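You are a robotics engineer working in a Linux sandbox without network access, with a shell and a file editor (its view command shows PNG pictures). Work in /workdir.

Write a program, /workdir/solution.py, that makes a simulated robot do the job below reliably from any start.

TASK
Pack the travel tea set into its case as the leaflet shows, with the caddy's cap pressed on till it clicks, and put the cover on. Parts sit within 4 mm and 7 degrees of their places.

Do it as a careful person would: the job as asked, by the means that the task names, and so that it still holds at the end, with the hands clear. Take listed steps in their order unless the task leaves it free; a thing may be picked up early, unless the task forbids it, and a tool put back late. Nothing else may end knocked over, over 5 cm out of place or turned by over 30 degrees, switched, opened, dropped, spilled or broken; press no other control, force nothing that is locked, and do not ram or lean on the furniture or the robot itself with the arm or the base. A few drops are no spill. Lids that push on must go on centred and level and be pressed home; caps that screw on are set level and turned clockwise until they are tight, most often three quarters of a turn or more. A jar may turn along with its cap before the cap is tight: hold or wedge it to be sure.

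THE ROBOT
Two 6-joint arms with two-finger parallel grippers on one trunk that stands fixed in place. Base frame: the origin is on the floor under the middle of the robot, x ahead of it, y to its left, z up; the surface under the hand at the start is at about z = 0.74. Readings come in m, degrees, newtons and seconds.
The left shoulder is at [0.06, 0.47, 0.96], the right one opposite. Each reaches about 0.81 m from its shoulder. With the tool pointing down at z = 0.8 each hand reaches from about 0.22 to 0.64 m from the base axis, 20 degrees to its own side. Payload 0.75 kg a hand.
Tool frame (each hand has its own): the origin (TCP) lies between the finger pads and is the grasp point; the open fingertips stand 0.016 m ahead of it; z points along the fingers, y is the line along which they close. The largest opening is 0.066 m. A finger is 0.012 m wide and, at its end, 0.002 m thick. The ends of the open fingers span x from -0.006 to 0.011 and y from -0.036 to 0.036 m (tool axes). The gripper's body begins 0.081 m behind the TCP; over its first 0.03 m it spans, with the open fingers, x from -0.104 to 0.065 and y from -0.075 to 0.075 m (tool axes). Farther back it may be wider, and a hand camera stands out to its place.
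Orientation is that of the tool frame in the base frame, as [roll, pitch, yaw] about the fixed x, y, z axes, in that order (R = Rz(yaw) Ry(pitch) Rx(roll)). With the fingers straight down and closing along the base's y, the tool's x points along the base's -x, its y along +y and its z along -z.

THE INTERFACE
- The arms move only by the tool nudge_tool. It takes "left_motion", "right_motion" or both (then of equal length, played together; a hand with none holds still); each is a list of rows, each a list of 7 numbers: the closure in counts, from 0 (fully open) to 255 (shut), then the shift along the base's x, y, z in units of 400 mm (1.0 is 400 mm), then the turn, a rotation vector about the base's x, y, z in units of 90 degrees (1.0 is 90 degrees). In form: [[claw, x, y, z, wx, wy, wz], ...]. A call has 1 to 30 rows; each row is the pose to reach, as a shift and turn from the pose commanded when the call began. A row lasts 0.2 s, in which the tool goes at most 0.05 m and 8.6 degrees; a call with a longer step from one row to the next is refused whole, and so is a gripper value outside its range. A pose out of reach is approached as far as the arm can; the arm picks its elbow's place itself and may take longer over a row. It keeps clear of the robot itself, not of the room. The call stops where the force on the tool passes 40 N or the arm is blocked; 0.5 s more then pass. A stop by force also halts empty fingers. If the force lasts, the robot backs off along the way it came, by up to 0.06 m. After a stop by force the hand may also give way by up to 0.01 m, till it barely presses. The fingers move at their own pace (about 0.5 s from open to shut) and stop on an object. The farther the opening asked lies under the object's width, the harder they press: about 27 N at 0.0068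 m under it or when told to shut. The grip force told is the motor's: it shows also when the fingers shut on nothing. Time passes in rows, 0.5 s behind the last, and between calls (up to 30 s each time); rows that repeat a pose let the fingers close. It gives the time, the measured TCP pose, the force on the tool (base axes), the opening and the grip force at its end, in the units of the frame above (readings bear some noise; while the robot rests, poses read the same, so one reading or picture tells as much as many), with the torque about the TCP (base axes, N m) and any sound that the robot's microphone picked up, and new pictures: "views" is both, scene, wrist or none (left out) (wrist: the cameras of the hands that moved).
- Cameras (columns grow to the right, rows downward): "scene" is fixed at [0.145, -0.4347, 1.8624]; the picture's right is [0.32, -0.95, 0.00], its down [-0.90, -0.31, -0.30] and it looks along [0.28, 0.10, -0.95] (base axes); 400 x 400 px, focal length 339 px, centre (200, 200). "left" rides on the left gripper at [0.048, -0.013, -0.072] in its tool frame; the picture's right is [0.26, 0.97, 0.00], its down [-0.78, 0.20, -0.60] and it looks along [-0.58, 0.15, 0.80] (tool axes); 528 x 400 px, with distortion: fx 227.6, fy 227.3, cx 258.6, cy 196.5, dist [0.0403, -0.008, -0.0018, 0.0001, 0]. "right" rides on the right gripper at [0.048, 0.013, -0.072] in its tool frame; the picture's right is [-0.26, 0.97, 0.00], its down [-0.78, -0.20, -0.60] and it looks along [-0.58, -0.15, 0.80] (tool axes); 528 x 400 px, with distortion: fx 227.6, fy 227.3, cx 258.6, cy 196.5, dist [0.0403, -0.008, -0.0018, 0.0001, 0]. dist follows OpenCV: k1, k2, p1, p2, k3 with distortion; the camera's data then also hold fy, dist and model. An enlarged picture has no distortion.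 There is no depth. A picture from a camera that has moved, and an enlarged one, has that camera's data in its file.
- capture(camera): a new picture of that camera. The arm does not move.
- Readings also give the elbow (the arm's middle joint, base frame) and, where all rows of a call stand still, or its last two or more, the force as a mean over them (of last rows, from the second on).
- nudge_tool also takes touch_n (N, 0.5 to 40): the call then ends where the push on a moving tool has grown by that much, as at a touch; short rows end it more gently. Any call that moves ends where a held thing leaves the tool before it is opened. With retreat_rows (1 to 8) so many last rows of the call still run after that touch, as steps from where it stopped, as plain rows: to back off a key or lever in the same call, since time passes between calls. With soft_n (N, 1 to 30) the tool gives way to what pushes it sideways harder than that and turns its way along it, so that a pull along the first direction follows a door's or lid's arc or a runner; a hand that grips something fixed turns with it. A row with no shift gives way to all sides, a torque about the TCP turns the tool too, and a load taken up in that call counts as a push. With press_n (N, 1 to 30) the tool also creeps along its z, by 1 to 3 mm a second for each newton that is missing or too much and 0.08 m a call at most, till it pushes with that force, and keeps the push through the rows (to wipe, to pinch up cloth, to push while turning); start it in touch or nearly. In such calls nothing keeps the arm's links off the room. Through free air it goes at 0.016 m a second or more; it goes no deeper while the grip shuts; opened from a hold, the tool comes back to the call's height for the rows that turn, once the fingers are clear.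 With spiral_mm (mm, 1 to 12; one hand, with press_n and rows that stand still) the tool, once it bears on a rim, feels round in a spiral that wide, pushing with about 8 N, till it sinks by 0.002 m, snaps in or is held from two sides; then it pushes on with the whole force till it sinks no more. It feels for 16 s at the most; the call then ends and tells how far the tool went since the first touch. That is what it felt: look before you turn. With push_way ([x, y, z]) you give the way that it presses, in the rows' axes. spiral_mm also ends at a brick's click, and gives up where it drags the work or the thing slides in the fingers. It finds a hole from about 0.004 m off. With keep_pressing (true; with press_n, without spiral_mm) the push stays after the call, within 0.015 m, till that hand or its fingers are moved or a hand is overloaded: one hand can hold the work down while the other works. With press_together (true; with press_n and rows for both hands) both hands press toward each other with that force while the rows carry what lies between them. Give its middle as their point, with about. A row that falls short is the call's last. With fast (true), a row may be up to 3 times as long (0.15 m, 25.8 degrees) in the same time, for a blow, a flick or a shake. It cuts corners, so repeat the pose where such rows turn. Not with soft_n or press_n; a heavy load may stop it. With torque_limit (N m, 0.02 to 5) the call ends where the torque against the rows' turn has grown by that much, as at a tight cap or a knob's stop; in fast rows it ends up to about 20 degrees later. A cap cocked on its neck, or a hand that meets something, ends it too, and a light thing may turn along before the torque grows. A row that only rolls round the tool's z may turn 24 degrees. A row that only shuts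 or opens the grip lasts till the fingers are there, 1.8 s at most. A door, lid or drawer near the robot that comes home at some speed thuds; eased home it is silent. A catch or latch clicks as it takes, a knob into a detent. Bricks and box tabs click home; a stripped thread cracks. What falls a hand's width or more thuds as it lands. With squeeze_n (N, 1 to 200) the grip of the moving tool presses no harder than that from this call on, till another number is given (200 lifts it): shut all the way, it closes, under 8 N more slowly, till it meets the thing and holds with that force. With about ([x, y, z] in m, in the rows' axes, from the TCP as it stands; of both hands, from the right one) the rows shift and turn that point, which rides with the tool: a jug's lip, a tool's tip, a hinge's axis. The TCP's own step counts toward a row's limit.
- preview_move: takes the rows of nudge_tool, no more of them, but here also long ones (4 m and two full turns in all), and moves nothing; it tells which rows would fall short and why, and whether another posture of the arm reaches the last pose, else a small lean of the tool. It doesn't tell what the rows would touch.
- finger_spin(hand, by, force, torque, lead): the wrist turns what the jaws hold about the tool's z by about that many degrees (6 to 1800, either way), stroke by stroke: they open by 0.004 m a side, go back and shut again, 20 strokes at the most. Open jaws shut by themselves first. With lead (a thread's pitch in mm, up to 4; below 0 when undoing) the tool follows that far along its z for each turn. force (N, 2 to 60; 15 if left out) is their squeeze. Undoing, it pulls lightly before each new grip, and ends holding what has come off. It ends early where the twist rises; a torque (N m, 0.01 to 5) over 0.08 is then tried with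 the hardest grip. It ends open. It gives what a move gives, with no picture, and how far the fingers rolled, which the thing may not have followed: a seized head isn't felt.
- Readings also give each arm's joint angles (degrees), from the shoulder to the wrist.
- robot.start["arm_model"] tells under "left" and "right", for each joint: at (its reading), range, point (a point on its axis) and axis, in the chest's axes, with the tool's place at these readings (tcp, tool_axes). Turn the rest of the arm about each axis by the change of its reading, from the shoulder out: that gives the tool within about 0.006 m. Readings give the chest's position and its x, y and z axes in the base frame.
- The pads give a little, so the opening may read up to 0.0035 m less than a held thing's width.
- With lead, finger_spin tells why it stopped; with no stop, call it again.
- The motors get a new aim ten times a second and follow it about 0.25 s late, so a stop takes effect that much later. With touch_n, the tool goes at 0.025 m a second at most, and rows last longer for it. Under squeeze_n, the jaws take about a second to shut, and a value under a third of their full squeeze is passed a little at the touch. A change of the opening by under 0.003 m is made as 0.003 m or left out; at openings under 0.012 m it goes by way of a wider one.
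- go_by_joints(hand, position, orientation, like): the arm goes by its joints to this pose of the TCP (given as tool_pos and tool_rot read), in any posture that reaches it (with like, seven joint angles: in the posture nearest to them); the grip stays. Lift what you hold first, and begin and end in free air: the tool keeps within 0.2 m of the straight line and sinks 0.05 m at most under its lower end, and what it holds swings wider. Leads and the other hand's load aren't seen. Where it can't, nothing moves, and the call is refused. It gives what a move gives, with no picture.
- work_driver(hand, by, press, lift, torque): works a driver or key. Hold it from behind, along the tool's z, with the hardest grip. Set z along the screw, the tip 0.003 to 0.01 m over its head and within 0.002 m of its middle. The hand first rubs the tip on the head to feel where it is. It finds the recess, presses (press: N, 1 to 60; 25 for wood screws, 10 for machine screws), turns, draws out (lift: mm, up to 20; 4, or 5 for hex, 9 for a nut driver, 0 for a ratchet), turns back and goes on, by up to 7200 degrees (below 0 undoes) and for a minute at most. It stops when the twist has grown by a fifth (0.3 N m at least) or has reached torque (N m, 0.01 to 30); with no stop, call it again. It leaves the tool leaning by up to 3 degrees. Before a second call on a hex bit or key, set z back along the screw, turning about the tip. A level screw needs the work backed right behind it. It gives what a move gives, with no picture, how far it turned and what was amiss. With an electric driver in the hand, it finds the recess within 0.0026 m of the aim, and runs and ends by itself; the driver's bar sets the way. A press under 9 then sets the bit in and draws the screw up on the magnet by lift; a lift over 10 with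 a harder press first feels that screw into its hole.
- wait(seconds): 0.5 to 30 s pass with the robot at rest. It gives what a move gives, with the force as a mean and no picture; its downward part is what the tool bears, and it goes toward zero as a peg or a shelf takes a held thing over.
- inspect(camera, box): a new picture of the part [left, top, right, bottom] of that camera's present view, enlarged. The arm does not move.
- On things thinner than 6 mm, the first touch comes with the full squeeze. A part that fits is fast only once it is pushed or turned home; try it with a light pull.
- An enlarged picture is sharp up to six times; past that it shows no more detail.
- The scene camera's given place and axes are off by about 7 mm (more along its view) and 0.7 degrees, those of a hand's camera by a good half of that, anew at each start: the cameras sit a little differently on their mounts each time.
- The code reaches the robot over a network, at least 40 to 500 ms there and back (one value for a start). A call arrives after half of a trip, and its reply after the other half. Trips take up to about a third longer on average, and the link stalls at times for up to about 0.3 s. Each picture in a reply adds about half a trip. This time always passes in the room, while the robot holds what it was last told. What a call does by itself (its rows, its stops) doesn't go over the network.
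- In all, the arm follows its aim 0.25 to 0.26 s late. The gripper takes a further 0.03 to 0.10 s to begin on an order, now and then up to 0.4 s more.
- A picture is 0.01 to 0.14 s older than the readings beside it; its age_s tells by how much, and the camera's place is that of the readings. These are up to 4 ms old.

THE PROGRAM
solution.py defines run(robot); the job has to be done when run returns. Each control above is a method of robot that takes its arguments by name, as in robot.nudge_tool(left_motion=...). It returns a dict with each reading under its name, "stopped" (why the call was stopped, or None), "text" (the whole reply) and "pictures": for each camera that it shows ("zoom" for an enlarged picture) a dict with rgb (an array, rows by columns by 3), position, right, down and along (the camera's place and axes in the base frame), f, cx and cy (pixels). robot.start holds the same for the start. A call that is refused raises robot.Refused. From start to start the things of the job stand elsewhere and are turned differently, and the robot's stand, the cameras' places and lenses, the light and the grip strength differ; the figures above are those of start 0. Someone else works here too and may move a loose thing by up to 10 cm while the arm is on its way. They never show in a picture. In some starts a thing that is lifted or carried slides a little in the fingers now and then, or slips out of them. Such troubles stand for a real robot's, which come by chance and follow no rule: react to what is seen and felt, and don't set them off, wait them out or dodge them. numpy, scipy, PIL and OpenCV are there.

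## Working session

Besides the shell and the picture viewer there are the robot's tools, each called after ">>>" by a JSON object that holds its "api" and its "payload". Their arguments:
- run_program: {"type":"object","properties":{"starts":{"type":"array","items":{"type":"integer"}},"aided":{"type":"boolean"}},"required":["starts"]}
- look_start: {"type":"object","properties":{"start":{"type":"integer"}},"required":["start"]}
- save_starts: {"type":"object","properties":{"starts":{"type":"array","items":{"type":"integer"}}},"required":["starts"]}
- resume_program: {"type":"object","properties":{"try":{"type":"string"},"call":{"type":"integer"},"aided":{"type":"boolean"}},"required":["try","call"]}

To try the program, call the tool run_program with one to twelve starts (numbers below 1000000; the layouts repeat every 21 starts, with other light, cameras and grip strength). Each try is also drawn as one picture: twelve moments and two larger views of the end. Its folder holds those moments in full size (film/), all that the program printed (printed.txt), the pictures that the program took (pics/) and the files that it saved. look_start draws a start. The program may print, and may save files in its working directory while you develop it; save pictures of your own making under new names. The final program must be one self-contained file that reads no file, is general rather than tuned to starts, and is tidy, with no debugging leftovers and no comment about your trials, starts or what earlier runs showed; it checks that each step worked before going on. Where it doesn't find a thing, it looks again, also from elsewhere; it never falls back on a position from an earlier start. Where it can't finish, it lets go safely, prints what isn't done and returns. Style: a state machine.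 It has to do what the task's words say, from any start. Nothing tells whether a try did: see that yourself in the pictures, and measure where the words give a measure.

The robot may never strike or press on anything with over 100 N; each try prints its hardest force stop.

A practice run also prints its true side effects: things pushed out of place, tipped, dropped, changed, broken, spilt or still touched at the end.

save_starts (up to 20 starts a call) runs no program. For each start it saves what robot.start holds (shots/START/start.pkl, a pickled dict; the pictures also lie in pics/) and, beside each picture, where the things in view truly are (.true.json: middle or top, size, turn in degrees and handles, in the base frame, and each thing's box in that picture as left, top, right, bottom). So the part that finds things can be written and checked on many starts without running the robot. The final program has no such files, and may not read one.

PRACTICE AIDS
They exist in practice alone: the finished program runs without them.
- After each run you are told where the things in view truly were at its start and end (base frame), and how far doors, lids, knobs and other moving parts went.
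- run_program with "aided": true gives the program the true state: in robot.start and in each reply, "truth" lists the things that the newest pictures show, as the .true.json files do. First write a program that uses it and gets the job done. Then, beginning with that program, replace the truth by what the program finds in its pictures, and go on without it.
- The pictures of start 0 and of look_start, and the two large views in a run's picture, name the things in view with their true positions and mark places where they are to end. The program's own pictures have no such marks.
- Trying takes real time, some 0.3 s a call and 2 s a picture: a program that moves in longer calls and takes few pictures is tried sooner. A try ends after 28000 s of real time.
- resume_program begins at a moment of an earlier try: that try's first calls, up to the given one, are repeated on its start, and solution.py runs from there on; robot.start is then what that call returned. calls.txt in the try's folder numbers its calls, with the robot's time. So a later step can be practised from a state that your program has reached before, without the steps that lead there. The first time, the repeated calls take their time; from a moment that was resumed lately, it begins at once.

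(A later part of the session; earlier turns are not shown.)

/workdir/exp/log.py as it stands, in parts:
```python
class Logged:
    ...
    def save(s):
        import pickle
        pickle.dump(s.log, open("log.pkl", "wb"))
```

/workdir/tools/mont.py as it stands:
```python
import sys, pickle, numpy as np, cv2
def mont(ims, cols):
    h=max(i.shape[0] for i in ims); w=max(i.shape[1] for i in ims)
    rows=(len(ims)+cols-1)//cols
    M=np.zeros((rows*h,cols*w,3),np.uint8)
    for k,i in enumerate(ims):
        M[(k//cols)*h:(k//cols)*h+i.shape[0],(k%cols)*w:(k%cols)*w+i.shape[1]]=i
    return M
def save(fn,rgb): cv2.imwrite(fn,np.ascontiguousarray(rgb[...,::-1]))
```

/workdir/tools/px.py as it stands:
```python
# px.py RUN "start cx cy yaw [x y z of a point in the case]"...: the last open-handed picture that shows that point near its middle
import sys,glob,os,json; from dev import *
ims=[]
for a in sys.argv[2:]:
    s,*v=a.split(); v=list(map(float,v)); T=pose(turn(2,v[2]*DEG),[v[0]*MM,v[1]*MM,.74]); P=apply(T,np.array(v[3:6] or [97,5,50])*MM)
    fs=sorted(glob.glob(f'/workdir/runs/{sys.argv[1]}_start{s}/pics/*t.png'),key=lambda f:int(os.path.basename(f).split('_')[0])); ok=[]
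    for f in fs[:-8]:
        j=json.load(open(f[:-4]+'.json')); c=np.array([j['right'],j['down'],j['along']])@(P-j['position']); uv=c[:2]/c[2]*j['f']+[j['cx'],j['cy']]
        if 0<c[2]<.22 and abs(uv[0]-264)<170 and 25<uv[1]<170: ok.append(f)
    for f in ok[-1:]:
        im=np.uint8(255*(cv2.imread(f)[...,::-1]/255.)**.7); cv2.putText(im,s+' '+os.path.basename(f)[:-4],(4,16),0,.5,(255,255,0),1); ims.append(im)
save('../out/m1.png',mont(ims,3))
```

View /workdir/out/m1.png

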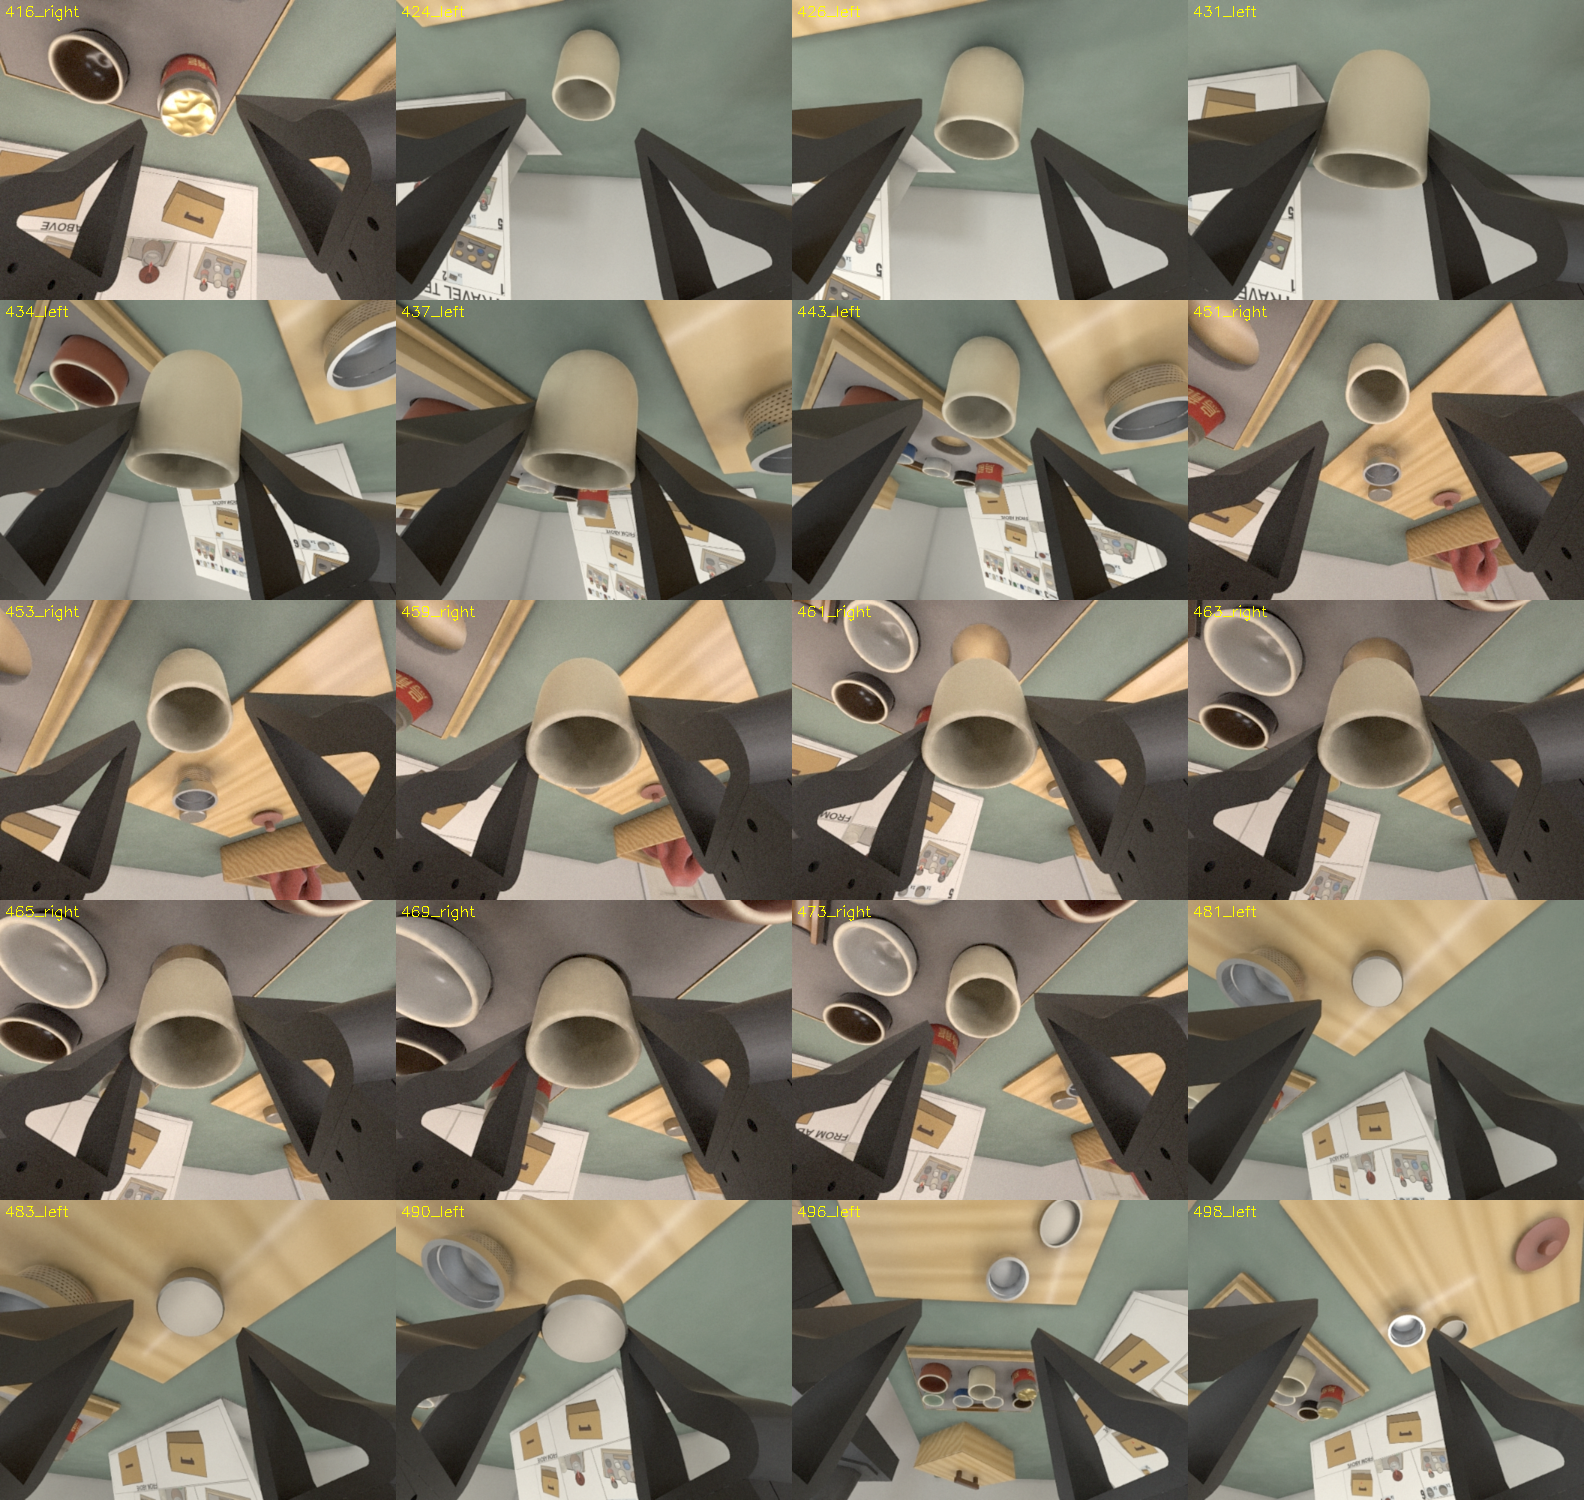

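```bash
cd /workdir/tools; export OMP_NUM_THREADS=1; python - <<'EOF'
from dev import *
import glob,os
fs=sorted(glob.glob('/workdir/runs/046_start383/pics/*.png'),key=lambda f:int(os.path.basename(f).split('_')[0]))
ims=[]
for f in fs[-16:-7]:
    im=np.uint8(255*(cv2.imread(f)[...,::-1]/255.)**.7); im=cv2.resize(im,(396,300)); cv2.putText(im,os.path.basename(f)[:-4],(4,16),0,.5,(255,255,0),1); ims.append(im)
save('../out/m2.png',mont(ims,3))
EOF
python px.py 046 "381 567 -213 -89" "384 505 -137 -93" "385 475 -103 171" "387 475 -210 76" "389 524 -156 -88" "391 407 -239 -178" "392 462 -147 -167"; cat ../src/g_plan.py
```

```text
# ---------------------------------------------------------------- planning grips and ways

# Height of the grip on the thing, how far the fingertips reach past it, width there, opening to go in.
HOLDS = {name: np.array(values) * MM for name, values in {
    "scoop": (12.5, 4.5, 22, 42), "pot": (33, 9, 59.5, 66), "pitcher": (45, 11, 52.5, 66), "caddy": (41, 10, 45, 62),
    "cap": (10, 6, 46, 62), "infuser": (33.5, 4.5, 54, 66), "lid": (21, 4.5, 14, 34), "cover": (112.5, 10, 16, 44),
    **{name: (29, 7, 46.3, 63) for name in CUPS}}.items()}
TRANSIT = TABLE + 0.086  # the height that clears all the parts, packed or not
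BACK_OFF = 0.075  # how far from a thing the hand begins to go straight in
LET_GO = 0.012  # how far the fingers open to let go
RELAY = 3.0  # the cost of setting a thing down on the way


@functools.cache
def grips(name, fallen):
    """Tool poses, in a thing's frame, that hold it across its y axis, and what each costs.
    Tall things are best held low down. The dear grips hold a thing high up and by the very
    fingertips, which reaches farther, or lean to a side.
    The scoop is held off its middle, so that the camera sees both its ends."""
    shape, (height, depth) = SHAPES[name], HOLDS[name][:2]
    tilts = (0, 9, 18, 26, 33, 40, 46, 52, -9, -18, -26, -33, -40)
    table = [(tilt, side, height, depth, abs(side) / 8)
             for side in (range(-48, 49, 8) if name == "scoop" else [0]) for tilt in tilts]
    if name in TALL:
        table += [(tilt, 0, max(height - 9 * MM, depth + 21 * MM), depth, -0.8) for tilt in tilts[:6]]
    if shape.round:
        top = max(height, min(shape.height - 8 * MM, height + 5 * MM))
        table += [(tilt, side, top, reach * MM, 18 - 2.5 * reach + abs(side) / 2) for tilt in (43, 46, 49, 52, 55)
                  for side in (0, -8, 8, -13, 13) for reach in (6.5, 4.5, 2.5) if not side or tilt > 50 and reach > 4]
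    if fallen:
        table += [(way * tilt, 0, height if tilt < 100 else 0.4 * shape.height, min(depth, 7 * MM), 0.0)
                  for tilt in (75, 90, 110, 128, 142) for way in (-1, 1)]
    tilt, side, height, depth, cost = np.array(table).T
    R = turn(0, side * DEG) @ turn(1, np.pi - tilt * DEG)
    place = height[:, None] * UP - PAD_X * MM * R[..., 0] - (TIP * MM - depth)[:, None] * R[..., 2]
    return pose(R, place - [0.016 * (name == "scoop"), 0, 0]), cost


def equivalents(name, T, arm):
    """The poses in which a thing looks the same as at T."""
    if not SHAPES[name].round:
        return T @ pose(yaws(180))
    x, y, _ = T[2, :3] if lean(T) > 30 * DEG else (T - arm.base)[:3, 3] * [1, 1, 0] @ T[:3, :3]
    return T @ pose(turn(2, np.arctan2(y, x)) @ yaws(6))


def skin(x, y, z, step):
    """Points on the faces of a box."""
    axes = [np.linspace(*span, int(np.ceil((span[1] - span[0]) / step)) + 1) for span in (x, y, z)]
    return [p for p in itertools.product(*axes) if any(v in span for v, span in zip(p, (x, y, z)))]


# The robot's own stand, and points on the hand behind the fingers.
STAND = Body("stand", Shape([box((-300, 180), (-620, 620), (0, 828))]), np.eye(4))
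HAND = np.array(skin((-22, 22), (-76, 76), (-104, -79), 19) + skin((22, 66), (-28, 28), (-110, -72), 19)
                + skin((-114, -22), (-28, 28), (-136, -88), 20) + skin((-35, 35), (-30, 30), (-230, -100), 35)) * MM


def hand_cloud(width):
    """Points on the hand at an opening, each with the room that it needs."""
    z = np.array([TIP, 12, 7, 0, -8, -18, -32, -47, -60])
    half, outer = np.interp(-z, [-TIP, 47], [5.1, 27]), np.interp(-z, [-TIP, 21, 47], [2.5, 17.5, 26])
    points = [np.c_[PAD_X + s * half, side * (width / MM / 2 + y), z] * MM
              for side in (-1, 1) for s in (-1, 0, 1) for y in ((TIP - z) * 0.09, outer)]
    flanges = [(PAD_X + s * x, side * (width / MM / 2 + y), z)
               for side in (-1, 1) for s in (-1, 1) for y in (28, 37) for x, z in FLANGE]
    body = np.r_[HAND, np.array(flanges) * MM]
    return np.r_[np.c_[np.concatenate(points), np.tile(1 + (TIP - z) / 20, len(points)) * MM],
                 np.c_[body, np.full(len(body), 5 * MM)]]


def load_cloud(shape, grip):
    """Points on a held thing, each with the room that it needs."""
    points = shape.points[::max(1, len(shape.points) // 60)]
    if not shape.round:
        points = np.r_[points, rectangle(*shape.corners[-1, :2] / MM, 0, 20)[:, :3]]
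    return np.c_[apply(inv(grip), points), np.full(len(points), 0.12 * shape.radius)]


def clearance(poses, cloud, bodies, floor=TABLE, most=0.02):
    """For each tool pose, the least room that a cloud has to spare, up to a limit."""
    P = apply(np.float32(poses), np.float32(cloud[:, :3]))
    room = np.minimum(P[..., 2] - floor, most + cloud[:, 3])
    for body in (STAND, *bodies):
        corners = apply(body.T, body.shape.corners)
        low, high = corners.min(0) - most - 6 * MM, corners.max(0) + most + 6 * MM
        near = np.nonzero((P[..., 2] < high[2]) & (P[..., 1] < high[1]) & (P[..., 1] > low[1])
                          & (P[..., 0] < high[0]) & (P[..., 0] > low[0]))
        room[near] = np.minimum(room[near], body.gap(P[near]))
    return (room - cloud[:, 3]).min(-1)


def backed(T, by):
    """Tool poses drawn back along the fingers."""
    return shifted(T, -by * T[..., :3, 2])


def raised(T, cloud):
    """Tool poses lifted, where need be, till a cloud clears everything that stands on the table."""
    bottom = (apply(T, cloud[:, :3])[..., 2] - cloud[:, 3]).min(-1)
    return shifted(T, np.maximum(TRANSIT - bottom, 0)[..., None] * UP)


def strain(arm, T):
    """How awkward tool poses are for an arm (infinite where it cannot take them).
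    Poses like one that has failed count as awkward too."""
    q, possible = arm.solve(T)
    _, shoulder, elbow, roll, pitch, spin = np.moveaxis(q / DEG, -1, 0)
    cost = ((np.maximum(shoulder - 68, 0) / 3) ** 2 + (np.maximum(42 - elbow, 0) / 12) ** 2
            + (np.maximum(np.abs(pitch - 58) - 32, 0) / 8) ** 2 + (roll / 65) ** 4 + (spin / 125) ** 4)
    for failed in arm.shunned:
        cost += 2 * np.exp(-np.square((T - failed) / [0.5, 0.5, 0.5, 0.04]).sum((-2, -1)))
    return np.where(possible, cost, np.inf)


def stances(arm, name, T, bodies, opening, holds, prices=0.0):
    """For each of some grips, the best tool pose on a thing that is at a pose, and its cost."""
    poses = equivalents(name, T, arm)
    tools = poses[:, None] @ holds
    lift = max(TRANSIT - lowest(SHAPES[name], poses[0]), 0.02) * UP
    away = arm.drawn_in(np.stack([shifted(tools, lift), backed(tools, BACK_OFF)]))
    cost = (strain(arm, tools) + 0.3 * strain(arm, away).sum(0) + 0.5 * prices
            + ((np.pi - lean(tools)) / (32 * DEG)) ** 2 + (tools[..., 2, 1] / 0.25) ** 2)
    cloud, tried = hand_cloud(opening), np.zeros(cost.shape, bool)
    front = cloud[:, 2] > -0.03
    for _ in range(len(poses)):
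        best = cost.argmin(0), np.arange(cost.shape[1])
        fresh = tuple(index[~tried[best] & np.isfinite(cost[best])] for index in best)
        if not len(fresh[0]):
            break
        T = tools[fresh]
        way = [backed(T, by) for by in (0.025, 0.05, BACK_OFF)] + [shifted(T, share * lift) for share in (0.4, 1)]
        way = np.r_[T[None], arm.drawn_in(np.stack(way))]
        tips, rest = (clearance(way, cloud[part], bodies) for part in (front, ~front))
        room, spare = np.minimum(tips, rest).min(0), np.r_[tips[1:], rest].min(0)
        free = (tips.min(0) > -0.3 * MM) & (room > -2.5 * MM)
        cost[fresh] += np.where(free, 2 * (1 - spare / 0.02) ** 4 + np.exp(-room / MM), np.inf)
        tried[fresh] = True
    best = cost.argmin(0), np.arange(cost.shape[1])
    return cost[best], tools[best]


@dataclasses.dataclass
class Leg:
    """One arm's way to take a thing from its origin to a goal (None for its seat) with one grip.
    take and leave are the tool's poses at the two ends."""
    cost: float
    name: str
    arm: Arm
    grip: np.ndarray
    origin: np.ndarray
    take: np.ndarray
    goal: np.ndarray
    leave: np.ndarray


def free_spots(scene, name):
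    """Poses on flat, open ground between the arms where a part could be set down, best first, each with
    what it costs more than the first. Things that may roll are best kept well back from the table's edge."""
    shape, bodies = SHAPES[name], scene.others("board")
    rolls, front = name in TALL or lean(scene.bodies[name].T) > UPTURNED, max(scene.edge - 0.012, 0.25)
    spots = lattice(((front + 0.06, 0.6), (-0.3, 0.3)), 0.015, TABLE, yaws(360 if shape.round else 30, (0, 180)))
    foot = apply(spots, np.r_[shape.patches[-1][0], [shape.middle]] * [1, 1, 0])
    level = scene.level(foot)
    spots[:, 2, 3] = level[:, 0]
    room = np.min([body.gap(foot + 0.012 * UP).min(1) for body in bodies], axis=0)
    far = np.hypot(spots[:, 0, 3] - 0.06, np.abs(spots[:, 1, 3]) + 0.47)
    costs = np.maximum(np.c_[far - 0.55, 0.05 - room, front + 0.17 - spots[:, 0, 3]], 0) @ [25, 50, 40 * rolls]
    costs[(np.ptp(level, axis=1) > 0) | (room < 0.012) | (foot[..., 0].min(1) < front + 0.025)] = np.inf
    least = costs.min()
    while np.isfinite(costs.min()):
        spot = spots[costs.argmin()]
        yield spot, costs.min() - least
        near = norm(spots[:, :2, 3] - spot[:2, 3], axis=1) < 0.04
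        costs[near & (np.abs(spots[:, :3, 0] @ spot[:3, 0]) > 0.95)] = np.inf


def plan(scene, arms, name, aside=False):
    """The next leg toward a thing's seat: straight there, or to a free spot from where it goes better.
    To set a part aside is to take it to any free spot. A scoop that lies rolled over
    is laid down there half righted, and rolls the rest of the way. A round part that has fallen
    and cannot be stood up from where it lies is first laid down the better way round. One that is
    upside down and hemmed in is taken out into the open as it is."""
    bodies, origin, (_, _, width, opening) = scene.others(name), scene.bodies[name].T, HOLDS[name]
    shape, rolled = SHAPES[name], name == "scoop" and 25 * DEG < lean(origin) < 70 * DEG
    rest = toppled(shape, turn(0, np.arcsin(origin[2, 1]) / 2))[0] if rolled else np.eye(4)
    fallen, upturned = bool(shape.round and lean(origin) > 50 * DEG), lean(origin) > UPTURNED
    holds, prices = grips(name, fallen)

    def table(T, opening=opening):
        return {arm: stances(arm, name, T, bodies, opening, holds, prices) for arm in arms}

    def best(sources, targets, goal, onward=0.0):
        arm = min(arms, key=lambda arm: (sources[arm][0] + targets[arm][0]).min())
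        costs = sources[arm][0] + targets[arm][0]
        k = costs.argmin()
        return Leg(costs[k] + onward, name, arm, holds[k], origin, sources[arm][1][k], goal, targets[arm][1][k])

    sources = table(origin)
    targets = None if aside else table(scene.seat(name), min(width + LET_GO, OPEN))
    legs = [] if aside else [best(sources, targets, None)]
    for count, (spot, cost) in enumerate(itertools.islice(free_spots(scene, name), 30) if name in PARTS else ()):
        least = min((leg.cost for leg in legs), default=np.inf)
        if least < RELAY + cost + 0.5 or (count > 5 and least < 15):
            break
        there = table(spot)
        onward = RELAY + 0.3 * cost + (0 if aside else best(there, targets, None).cost)
        legs.append(best(sources, table(spot @ rest) if rolled else there, spot @ rest, onward))
        if fallen and count < 4 and min(least, legs[-1].cost) > 10:
            for goal in spot @ pose(yaws(45)) @ toppled(shape, turn(0, min(lean(origin), 90 * DEG)))[0]:
                lying = table(goal)
                further = RELAY + min(best(lying, there, spot).cost, 25) + 3 * abs(goal[1, 2]) * upturned
                legs.append(best(sources, lying, goal, onward + further))
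            if upturned:
                goal = overturned(shape, spot)
                legs.append(best(sources, table(goal), goal, onward + 80))
    return min((leg for leg in legs if np.isfinite(leg.cost)), key=lambda leg: leg.cost, default=None)


def diverted(scene, leg, grip, aside):
    """A leg with a new end that suits the present grip: the seat, else a free spot, else its origin."""
    name = leg.name
    spots = free_spots(scene, name) if name in PARTS and "case" not in scene.lost else ()
    goals = [] if aside else [leg.goal]
    for goal in itertools.chain(goals, (spot for spot, _ in itertools.islice(spots, 30)), [leg.origin]):
        cost, tool = stances(leg.arm, name, scene.seat(name) if goal is None else goal, scene.others(name),
                             min(HOLDS[name][2] + LET_GO, OPEN), grip[None])
        if cost[0] < 15:
            return dataclasses.replace(leg, grip=grip, goal=goal, leave=tool[0])
    leave = shifted(leg.take, (lowest(SHAPES[name], leg.origin) - lowest(SHAPES[name], leg.take @ inv(grip))) * UP)
    return dataclasses.replace(leg, grip=grip, goal=leave @ inv(grip), leave=leave)


def outlooks(arm, point, bodies):
    """Tool poses from which an arm's camera sees a point from up to three sides, and their cost."""
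    radial, tilts = np.arctan2(*(point - arm.base[:3, 3])[1::-1]), np.arange(-10, 51, 10) * DEG
    R = pointing(radial + np.array([[-55], [0], [55]]) * DEG, tilts)
    T = raised(pose(R, point - R @ [-0.06, 0.0, 0.165]), hand_cloud(OPEN))
    costs = strain(arm, T) + (tilts / (40 * DEG)) ** 2
    costs[clearance(T, hand_cloud(OPEN), bodies) < 0.015] = np.inf
    return [row[cost.argmin()] for row, cost in zip(T, costs) if cost.min() < 20], np.minimum(costs.min(1), 20).sum()


def route(arm, goal, cloud, bodies):
    """Joint angles for a way to a tool pose: direct where that is clear, else higher and nearer the shoulder."""
    start, best = arm.tool, (-np.inf, None)
    for rise, pull in ((0, 0), (0.03, 0), (0.03, 0.04), (0.07, 0.06), (0.1, 0.12), (0.12, 0.18)):
        vias = [shifted(T, rise * UP - pull * unit((T - arm.base)[:3, 3] * [1, 1, 0])) for T in (start, goal) if rise]
        q, possible = arm.solve(np.array([start] + vias + [goal]))
        if not possible[1:].all():
            continue
        marks = np.r_[0, np.cumsum(np.abs(np.diff(q, axis=0) / [1, 1, 1.5, 2, 2, 2]).max(1) + 1e-6)]
        count = int(marks[-1] / (3.5 * DEG)) + 3
        at = marks[-1] * (0.5 - 0.5 * np.cos(np.pi * np.arange(count + 1) / count))
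        path = np.stack([np.interp(at, marks, angles) for angles in q.T], 1)
        tools, _, points = chain(arm.base, path)
        room = clearance(tools, cloud, bodies, TRANSIT - 0.025, 0.03)
        forearm = points[:, 2:3] + np.linspace(0, 1, 7)[:, None] * (points[:, 3:4] - points[:, 2:3])
        room = np.min([room] + [body.gap(forearm).min(1) - 0.035 for body in bodies if body.name == "leaflet"], axis=0)
        places = tools[:, :3, 3]
        needed = np.minimum(*(room[k] - 2 * MM + 0.2 * norm(places - places[k], axis=1) for k in (0, -1)))
        best = max(best, ((room - np.minimum(needed, 0.015)).min(), path[1:]), key=lambda entry: entry[0])
        if best[0] >= 0:
            break
    if best[0] < -0.012:
        raise Blocked("no free way")
    return best[1]
```

View /workdir/out/m2.png

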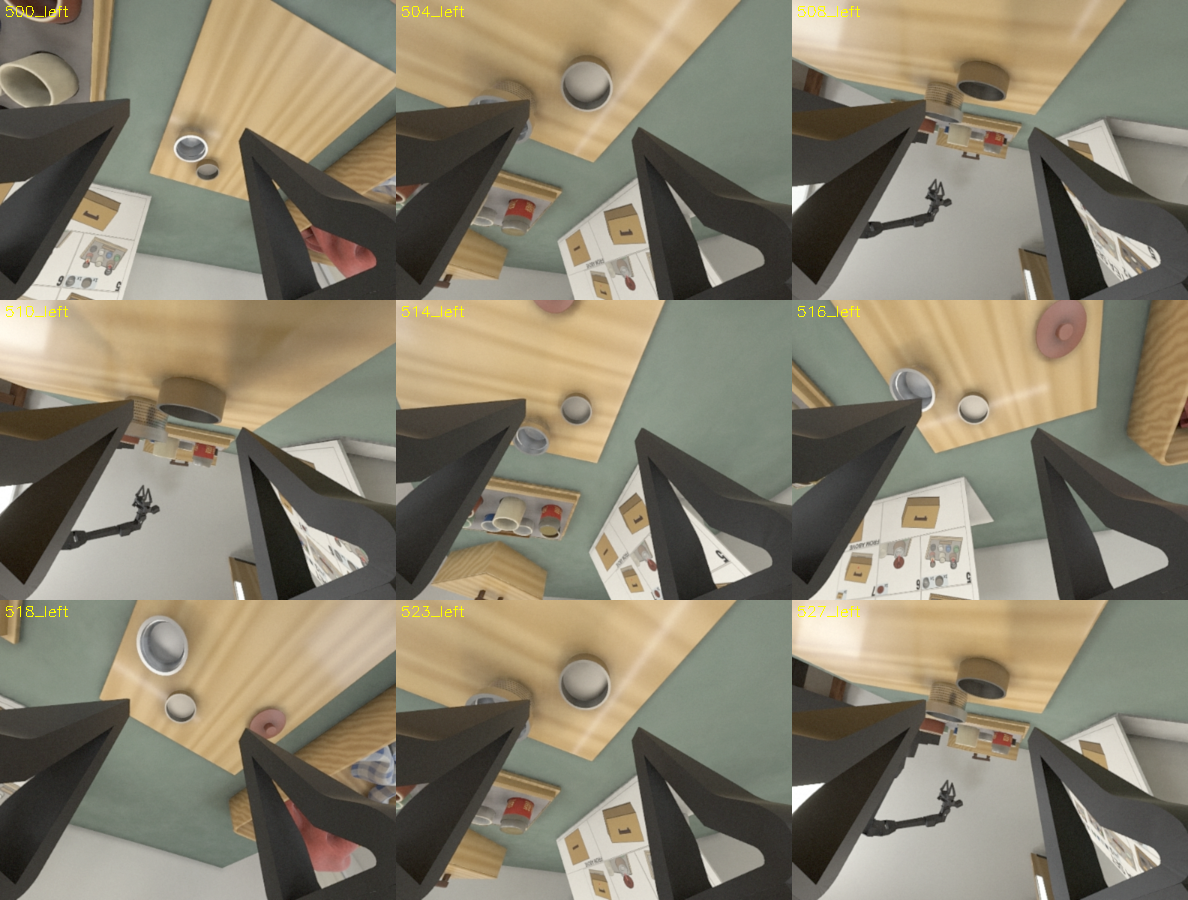

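View /workdir/out/m1.png

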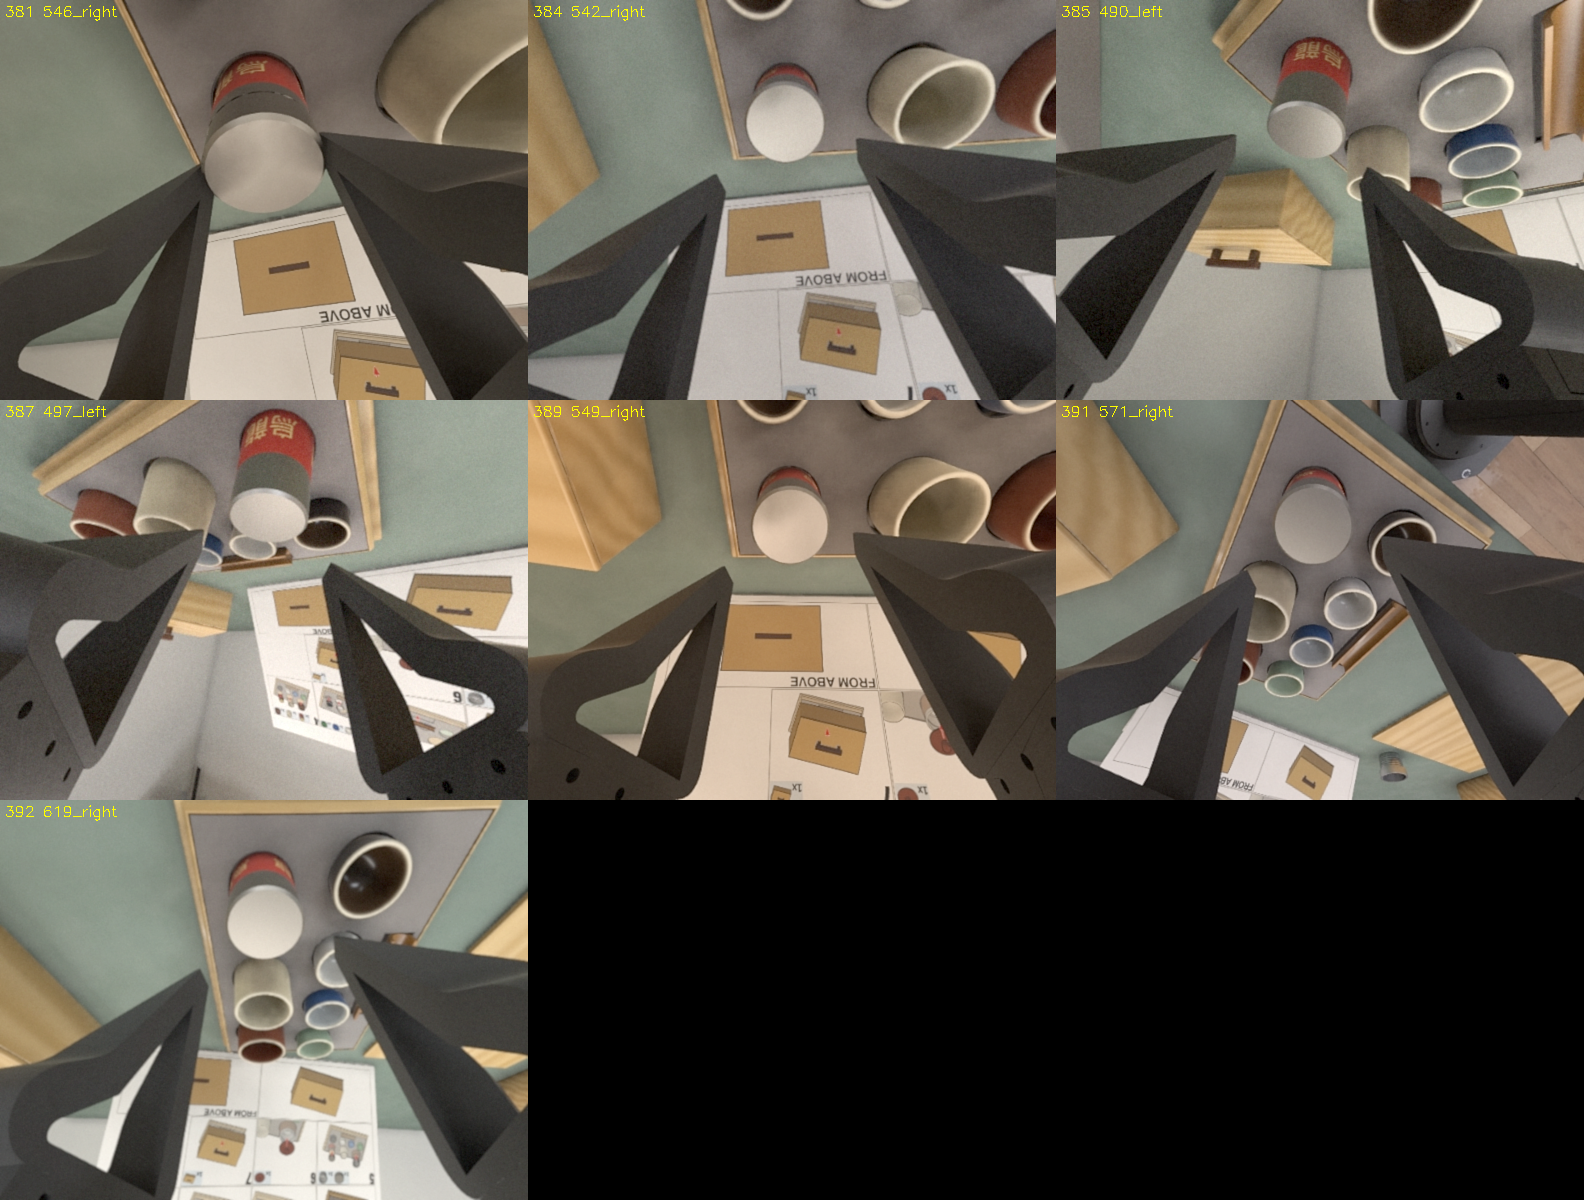

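```bash
cd /workdir; ls tools; cat build.py; cat tools/dev.py | head -80
```

```text
an.py
b1.py
b10.py
b11.py
b2.py
b3.py
b4.py
b5.py
b6.py
b7.py
b8.py
b9.py
cal1.py
cal2.py
cal3.py
cmp.py
cs.py
d1.py
d2.py
d3.py
dev.py
ds.py
e1.py
e2.py
e3.py
e30.py
e31.py
e32.py
e33.py
e4.py
e_cap.py
e_cap2.py
e_cap3.py
ed.py
fe.py
fin.py
fr1.py
fr2.py
fr3.py
fr4.py
fr5.py
fr6.py
geo0.py
h1.py
kin0.py
lg.py
mon.sh
mont.py
n1.py
o2.py
o2m.py
opt.py
p1.py
p2.py
pm.py
prof1.py
prof2.py
pv.py
pw.py
px.py
q1.py
q2.py
q3.py
q4.py
q5.py
q6.py
r1.py
r10.py
r11.py
r12.py
r13.py
r2.py
r20.py
r21.py
r22.py
r23.py
r24.py
r25.py
r26.py
r27.py
r28.py
r29.py
r3.py
r30.py
r31.py
r32.py
r33.py
r34.py
r35.py
r36.py
r37.py
r38.py
r39.py
r4.py
r40.py
r5.py
r6.py
r7.py
r8.py
r9.py
r9b.py
replay.py
s1.py
show.py
sm.py
sol.py
t1.py
t2.py
t3.py
t4.py
t5.py
t6.py
t7.py
t8.py
truth.py
u1.py
u2.py
u3.py
v1.py
v2.py
v3.py
v4.py
v5.py
v6.py
v7.py
v8.py
vis0.py
w1.py
y1.py
y2.py
y3.py
y4.py
y5.py
y6.py
y7.py
y8.py
z1.py
z10.py
z11.py
z12.py
z13.py
z14.py
z15.py
z16.py
z2.py
z20.py
z21.py
z3.py
z4.py
z5.py
z6.py
z7.py
z8.py
z9.py
import glob,sys
def source(extra=()): return ''.join(open(f).read() for f in sorted(glob.glob('/workdir/src/*.py'))+list(extra))
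if __name__=='__main__':
    # python build.py            -> the final program;   python build.py dev "stops=0, until='scoop'"  -> with the harness
    s=source()
    if len(sys.argv)>1: s+='DEVCFG = dict(%s)\n'%''.join(sys.argv[2:])+open('/workdir/exp/devrun.py').read()
    open('/workdir/solution.py','w').write(s.rstrip()+'\n'); compile(s,'solution','exec'); print(len(s.splitlines()),'lines')
import sys,pickle,glob,time; sys.path[:0]=['/workdir','/workdir/tools']
import build
import os
_t='/tmp/sol_%d.py'%os.getpid(); _f=open(_t,'w'); _f.write(build.source()); _f.close(); os.replace(_t,'/workdir/tools/sol.py')
from sol import *
import sol
from mont import mont,save
np.set_printoptions(suppress=True,linewidth=170,precision=2)
def loadlog(run): return pickle.load(open(sorted(glob.glob(f'/workdir/runs/{run}*/log.pkl'))[0],'rb'))
def dots(v,pts,im=None,col=(255,0,255),S=2):
    if im is None: im=cv2.resize(v.rgb,None,fx=S,fy=S,interpolation=cv2.INTER_CUBIC)
    for u in pts: cv2.circle(im,tuple(int(x) for x in np.round((u+.5)*S-.5)),1,col,-1)
    return im
def logs(): return sorted(glob.glob('/workdir/runs/010*')+glob.glob('/workdir/runs/015*'))
def survey(d):
    log=pickle.load(open(d+'/log.pkl','rb'))
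    class R: start=log[0]['out']
    arms={h:Arm(R,h) for h in HANDS}; shots=[]; tr={}
    for e in log:
        for t in e['out'].get('truth') or []:
            tr.setdefault((t['name'],tuple(np.round(t['centre'],2))),t)
        if e['name']=='nudge_tool':
            for a in arms.values(): a.reply=e['out']
        if e['name']=='capture' and e['args']['camera'] in HANDS:
            h=e['args']['camera']; shots.append(Shot(arms[h],e["out"]["pictures"][h])); shots[-1].rgb=e["out"]["pictures"][h]["rgb"]
    return arms,shots,list(tr.values())
def draw(s,bodies,S=1.5,im=None,col=(255,0,255)):
    if im is None: im=cv2.resize(s.rgb,None,fx=S,fy=S,interpolation=cv2.INTER_CUBIC)
    for b in bodies:
        e=s.edges(b.shape,b.T,[o for o in bodies if o is not b])[0] if len(b.shape.edges) or b.shape.outlines else np.concatenate([s.pixels(apply(inv(s.camera)@b.T,p[0])) for p in b.shape.patches])
        for u in e: cv2.circle(im,tuple(int(x) for x in np.round((u+.5)*S-.5)),int(S>2.5 or len(b.shape.edges)+len(b.shape.outlines)==0),col,-1)
    return im
NAMES={'fitted tea case':'case','clay brewing pot':'pot','sharing pitcher':'pitcher','sealed travel caddy':'caddy','steel infuser':'infuser','clay pot lid':'lid','bamboo tea scoop':'scoop','bamboo case cover':'cover','travel caddy cap':'cap','tea ware board':'board','bamboo washing basket':'basket','travel tea set leaflet':'leaflet'}
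def shape_of(n): return PARTS.get(n) or dict(case=CASE,cover=COVER,board=BOARD,basket=BASKET,leaflet=LEAFLET)[n]
def tbodies(tr):
    out={}; cups=['green cup','blue cup','white cup','black cup']
    for t in tr:
        n=NAMES.get(t['name']) or (cups.pop(0) if t['name']=='tasting cup' and cups else None)
        if not n or n in out: continue
        b=Body(n,shape_of(n),pose(turn(2,(t['yaw']+(90 if n in('basket','leaflet') else 0))*DEG),np.array(t['centre'])-[0,0,t['size'][2]/2])); b.tilt=t['tilt']; b.centre=np.array(t['centre']); b.half=t['size'][2]/2
        if b.tilt==0: b.T[2,3]=t['foot_top_z'][0]
        out[n]=b
    return out
def fit_fingers(M,s):
    f=max((Fit([s],s.fingers,s.camera@inv(m),spread(6,.45)) for m in (s.arm.mount,s.arm.given_mount)),key=lambda f:f.support)
    if f.support>.75: f.information=f.information*.2; M.add(s,None,f); M.solve(2)
    return f.support
def calibrated(d):
    arms,shots,tr=survey(d); B=tbodies(tr); A,P,T=pickle.load(open('/workdir/out/tcal.pkl','rb'))[d]
    for h in HANDS: arms[h].offset,arms[h].mount,arms[h].base=A[h]
    for s,p in zip(shots,P): s.play=p; s.mask_fingers()
    for n,b in B.items(): b.T=T[n]
    return arms,shots,B
```

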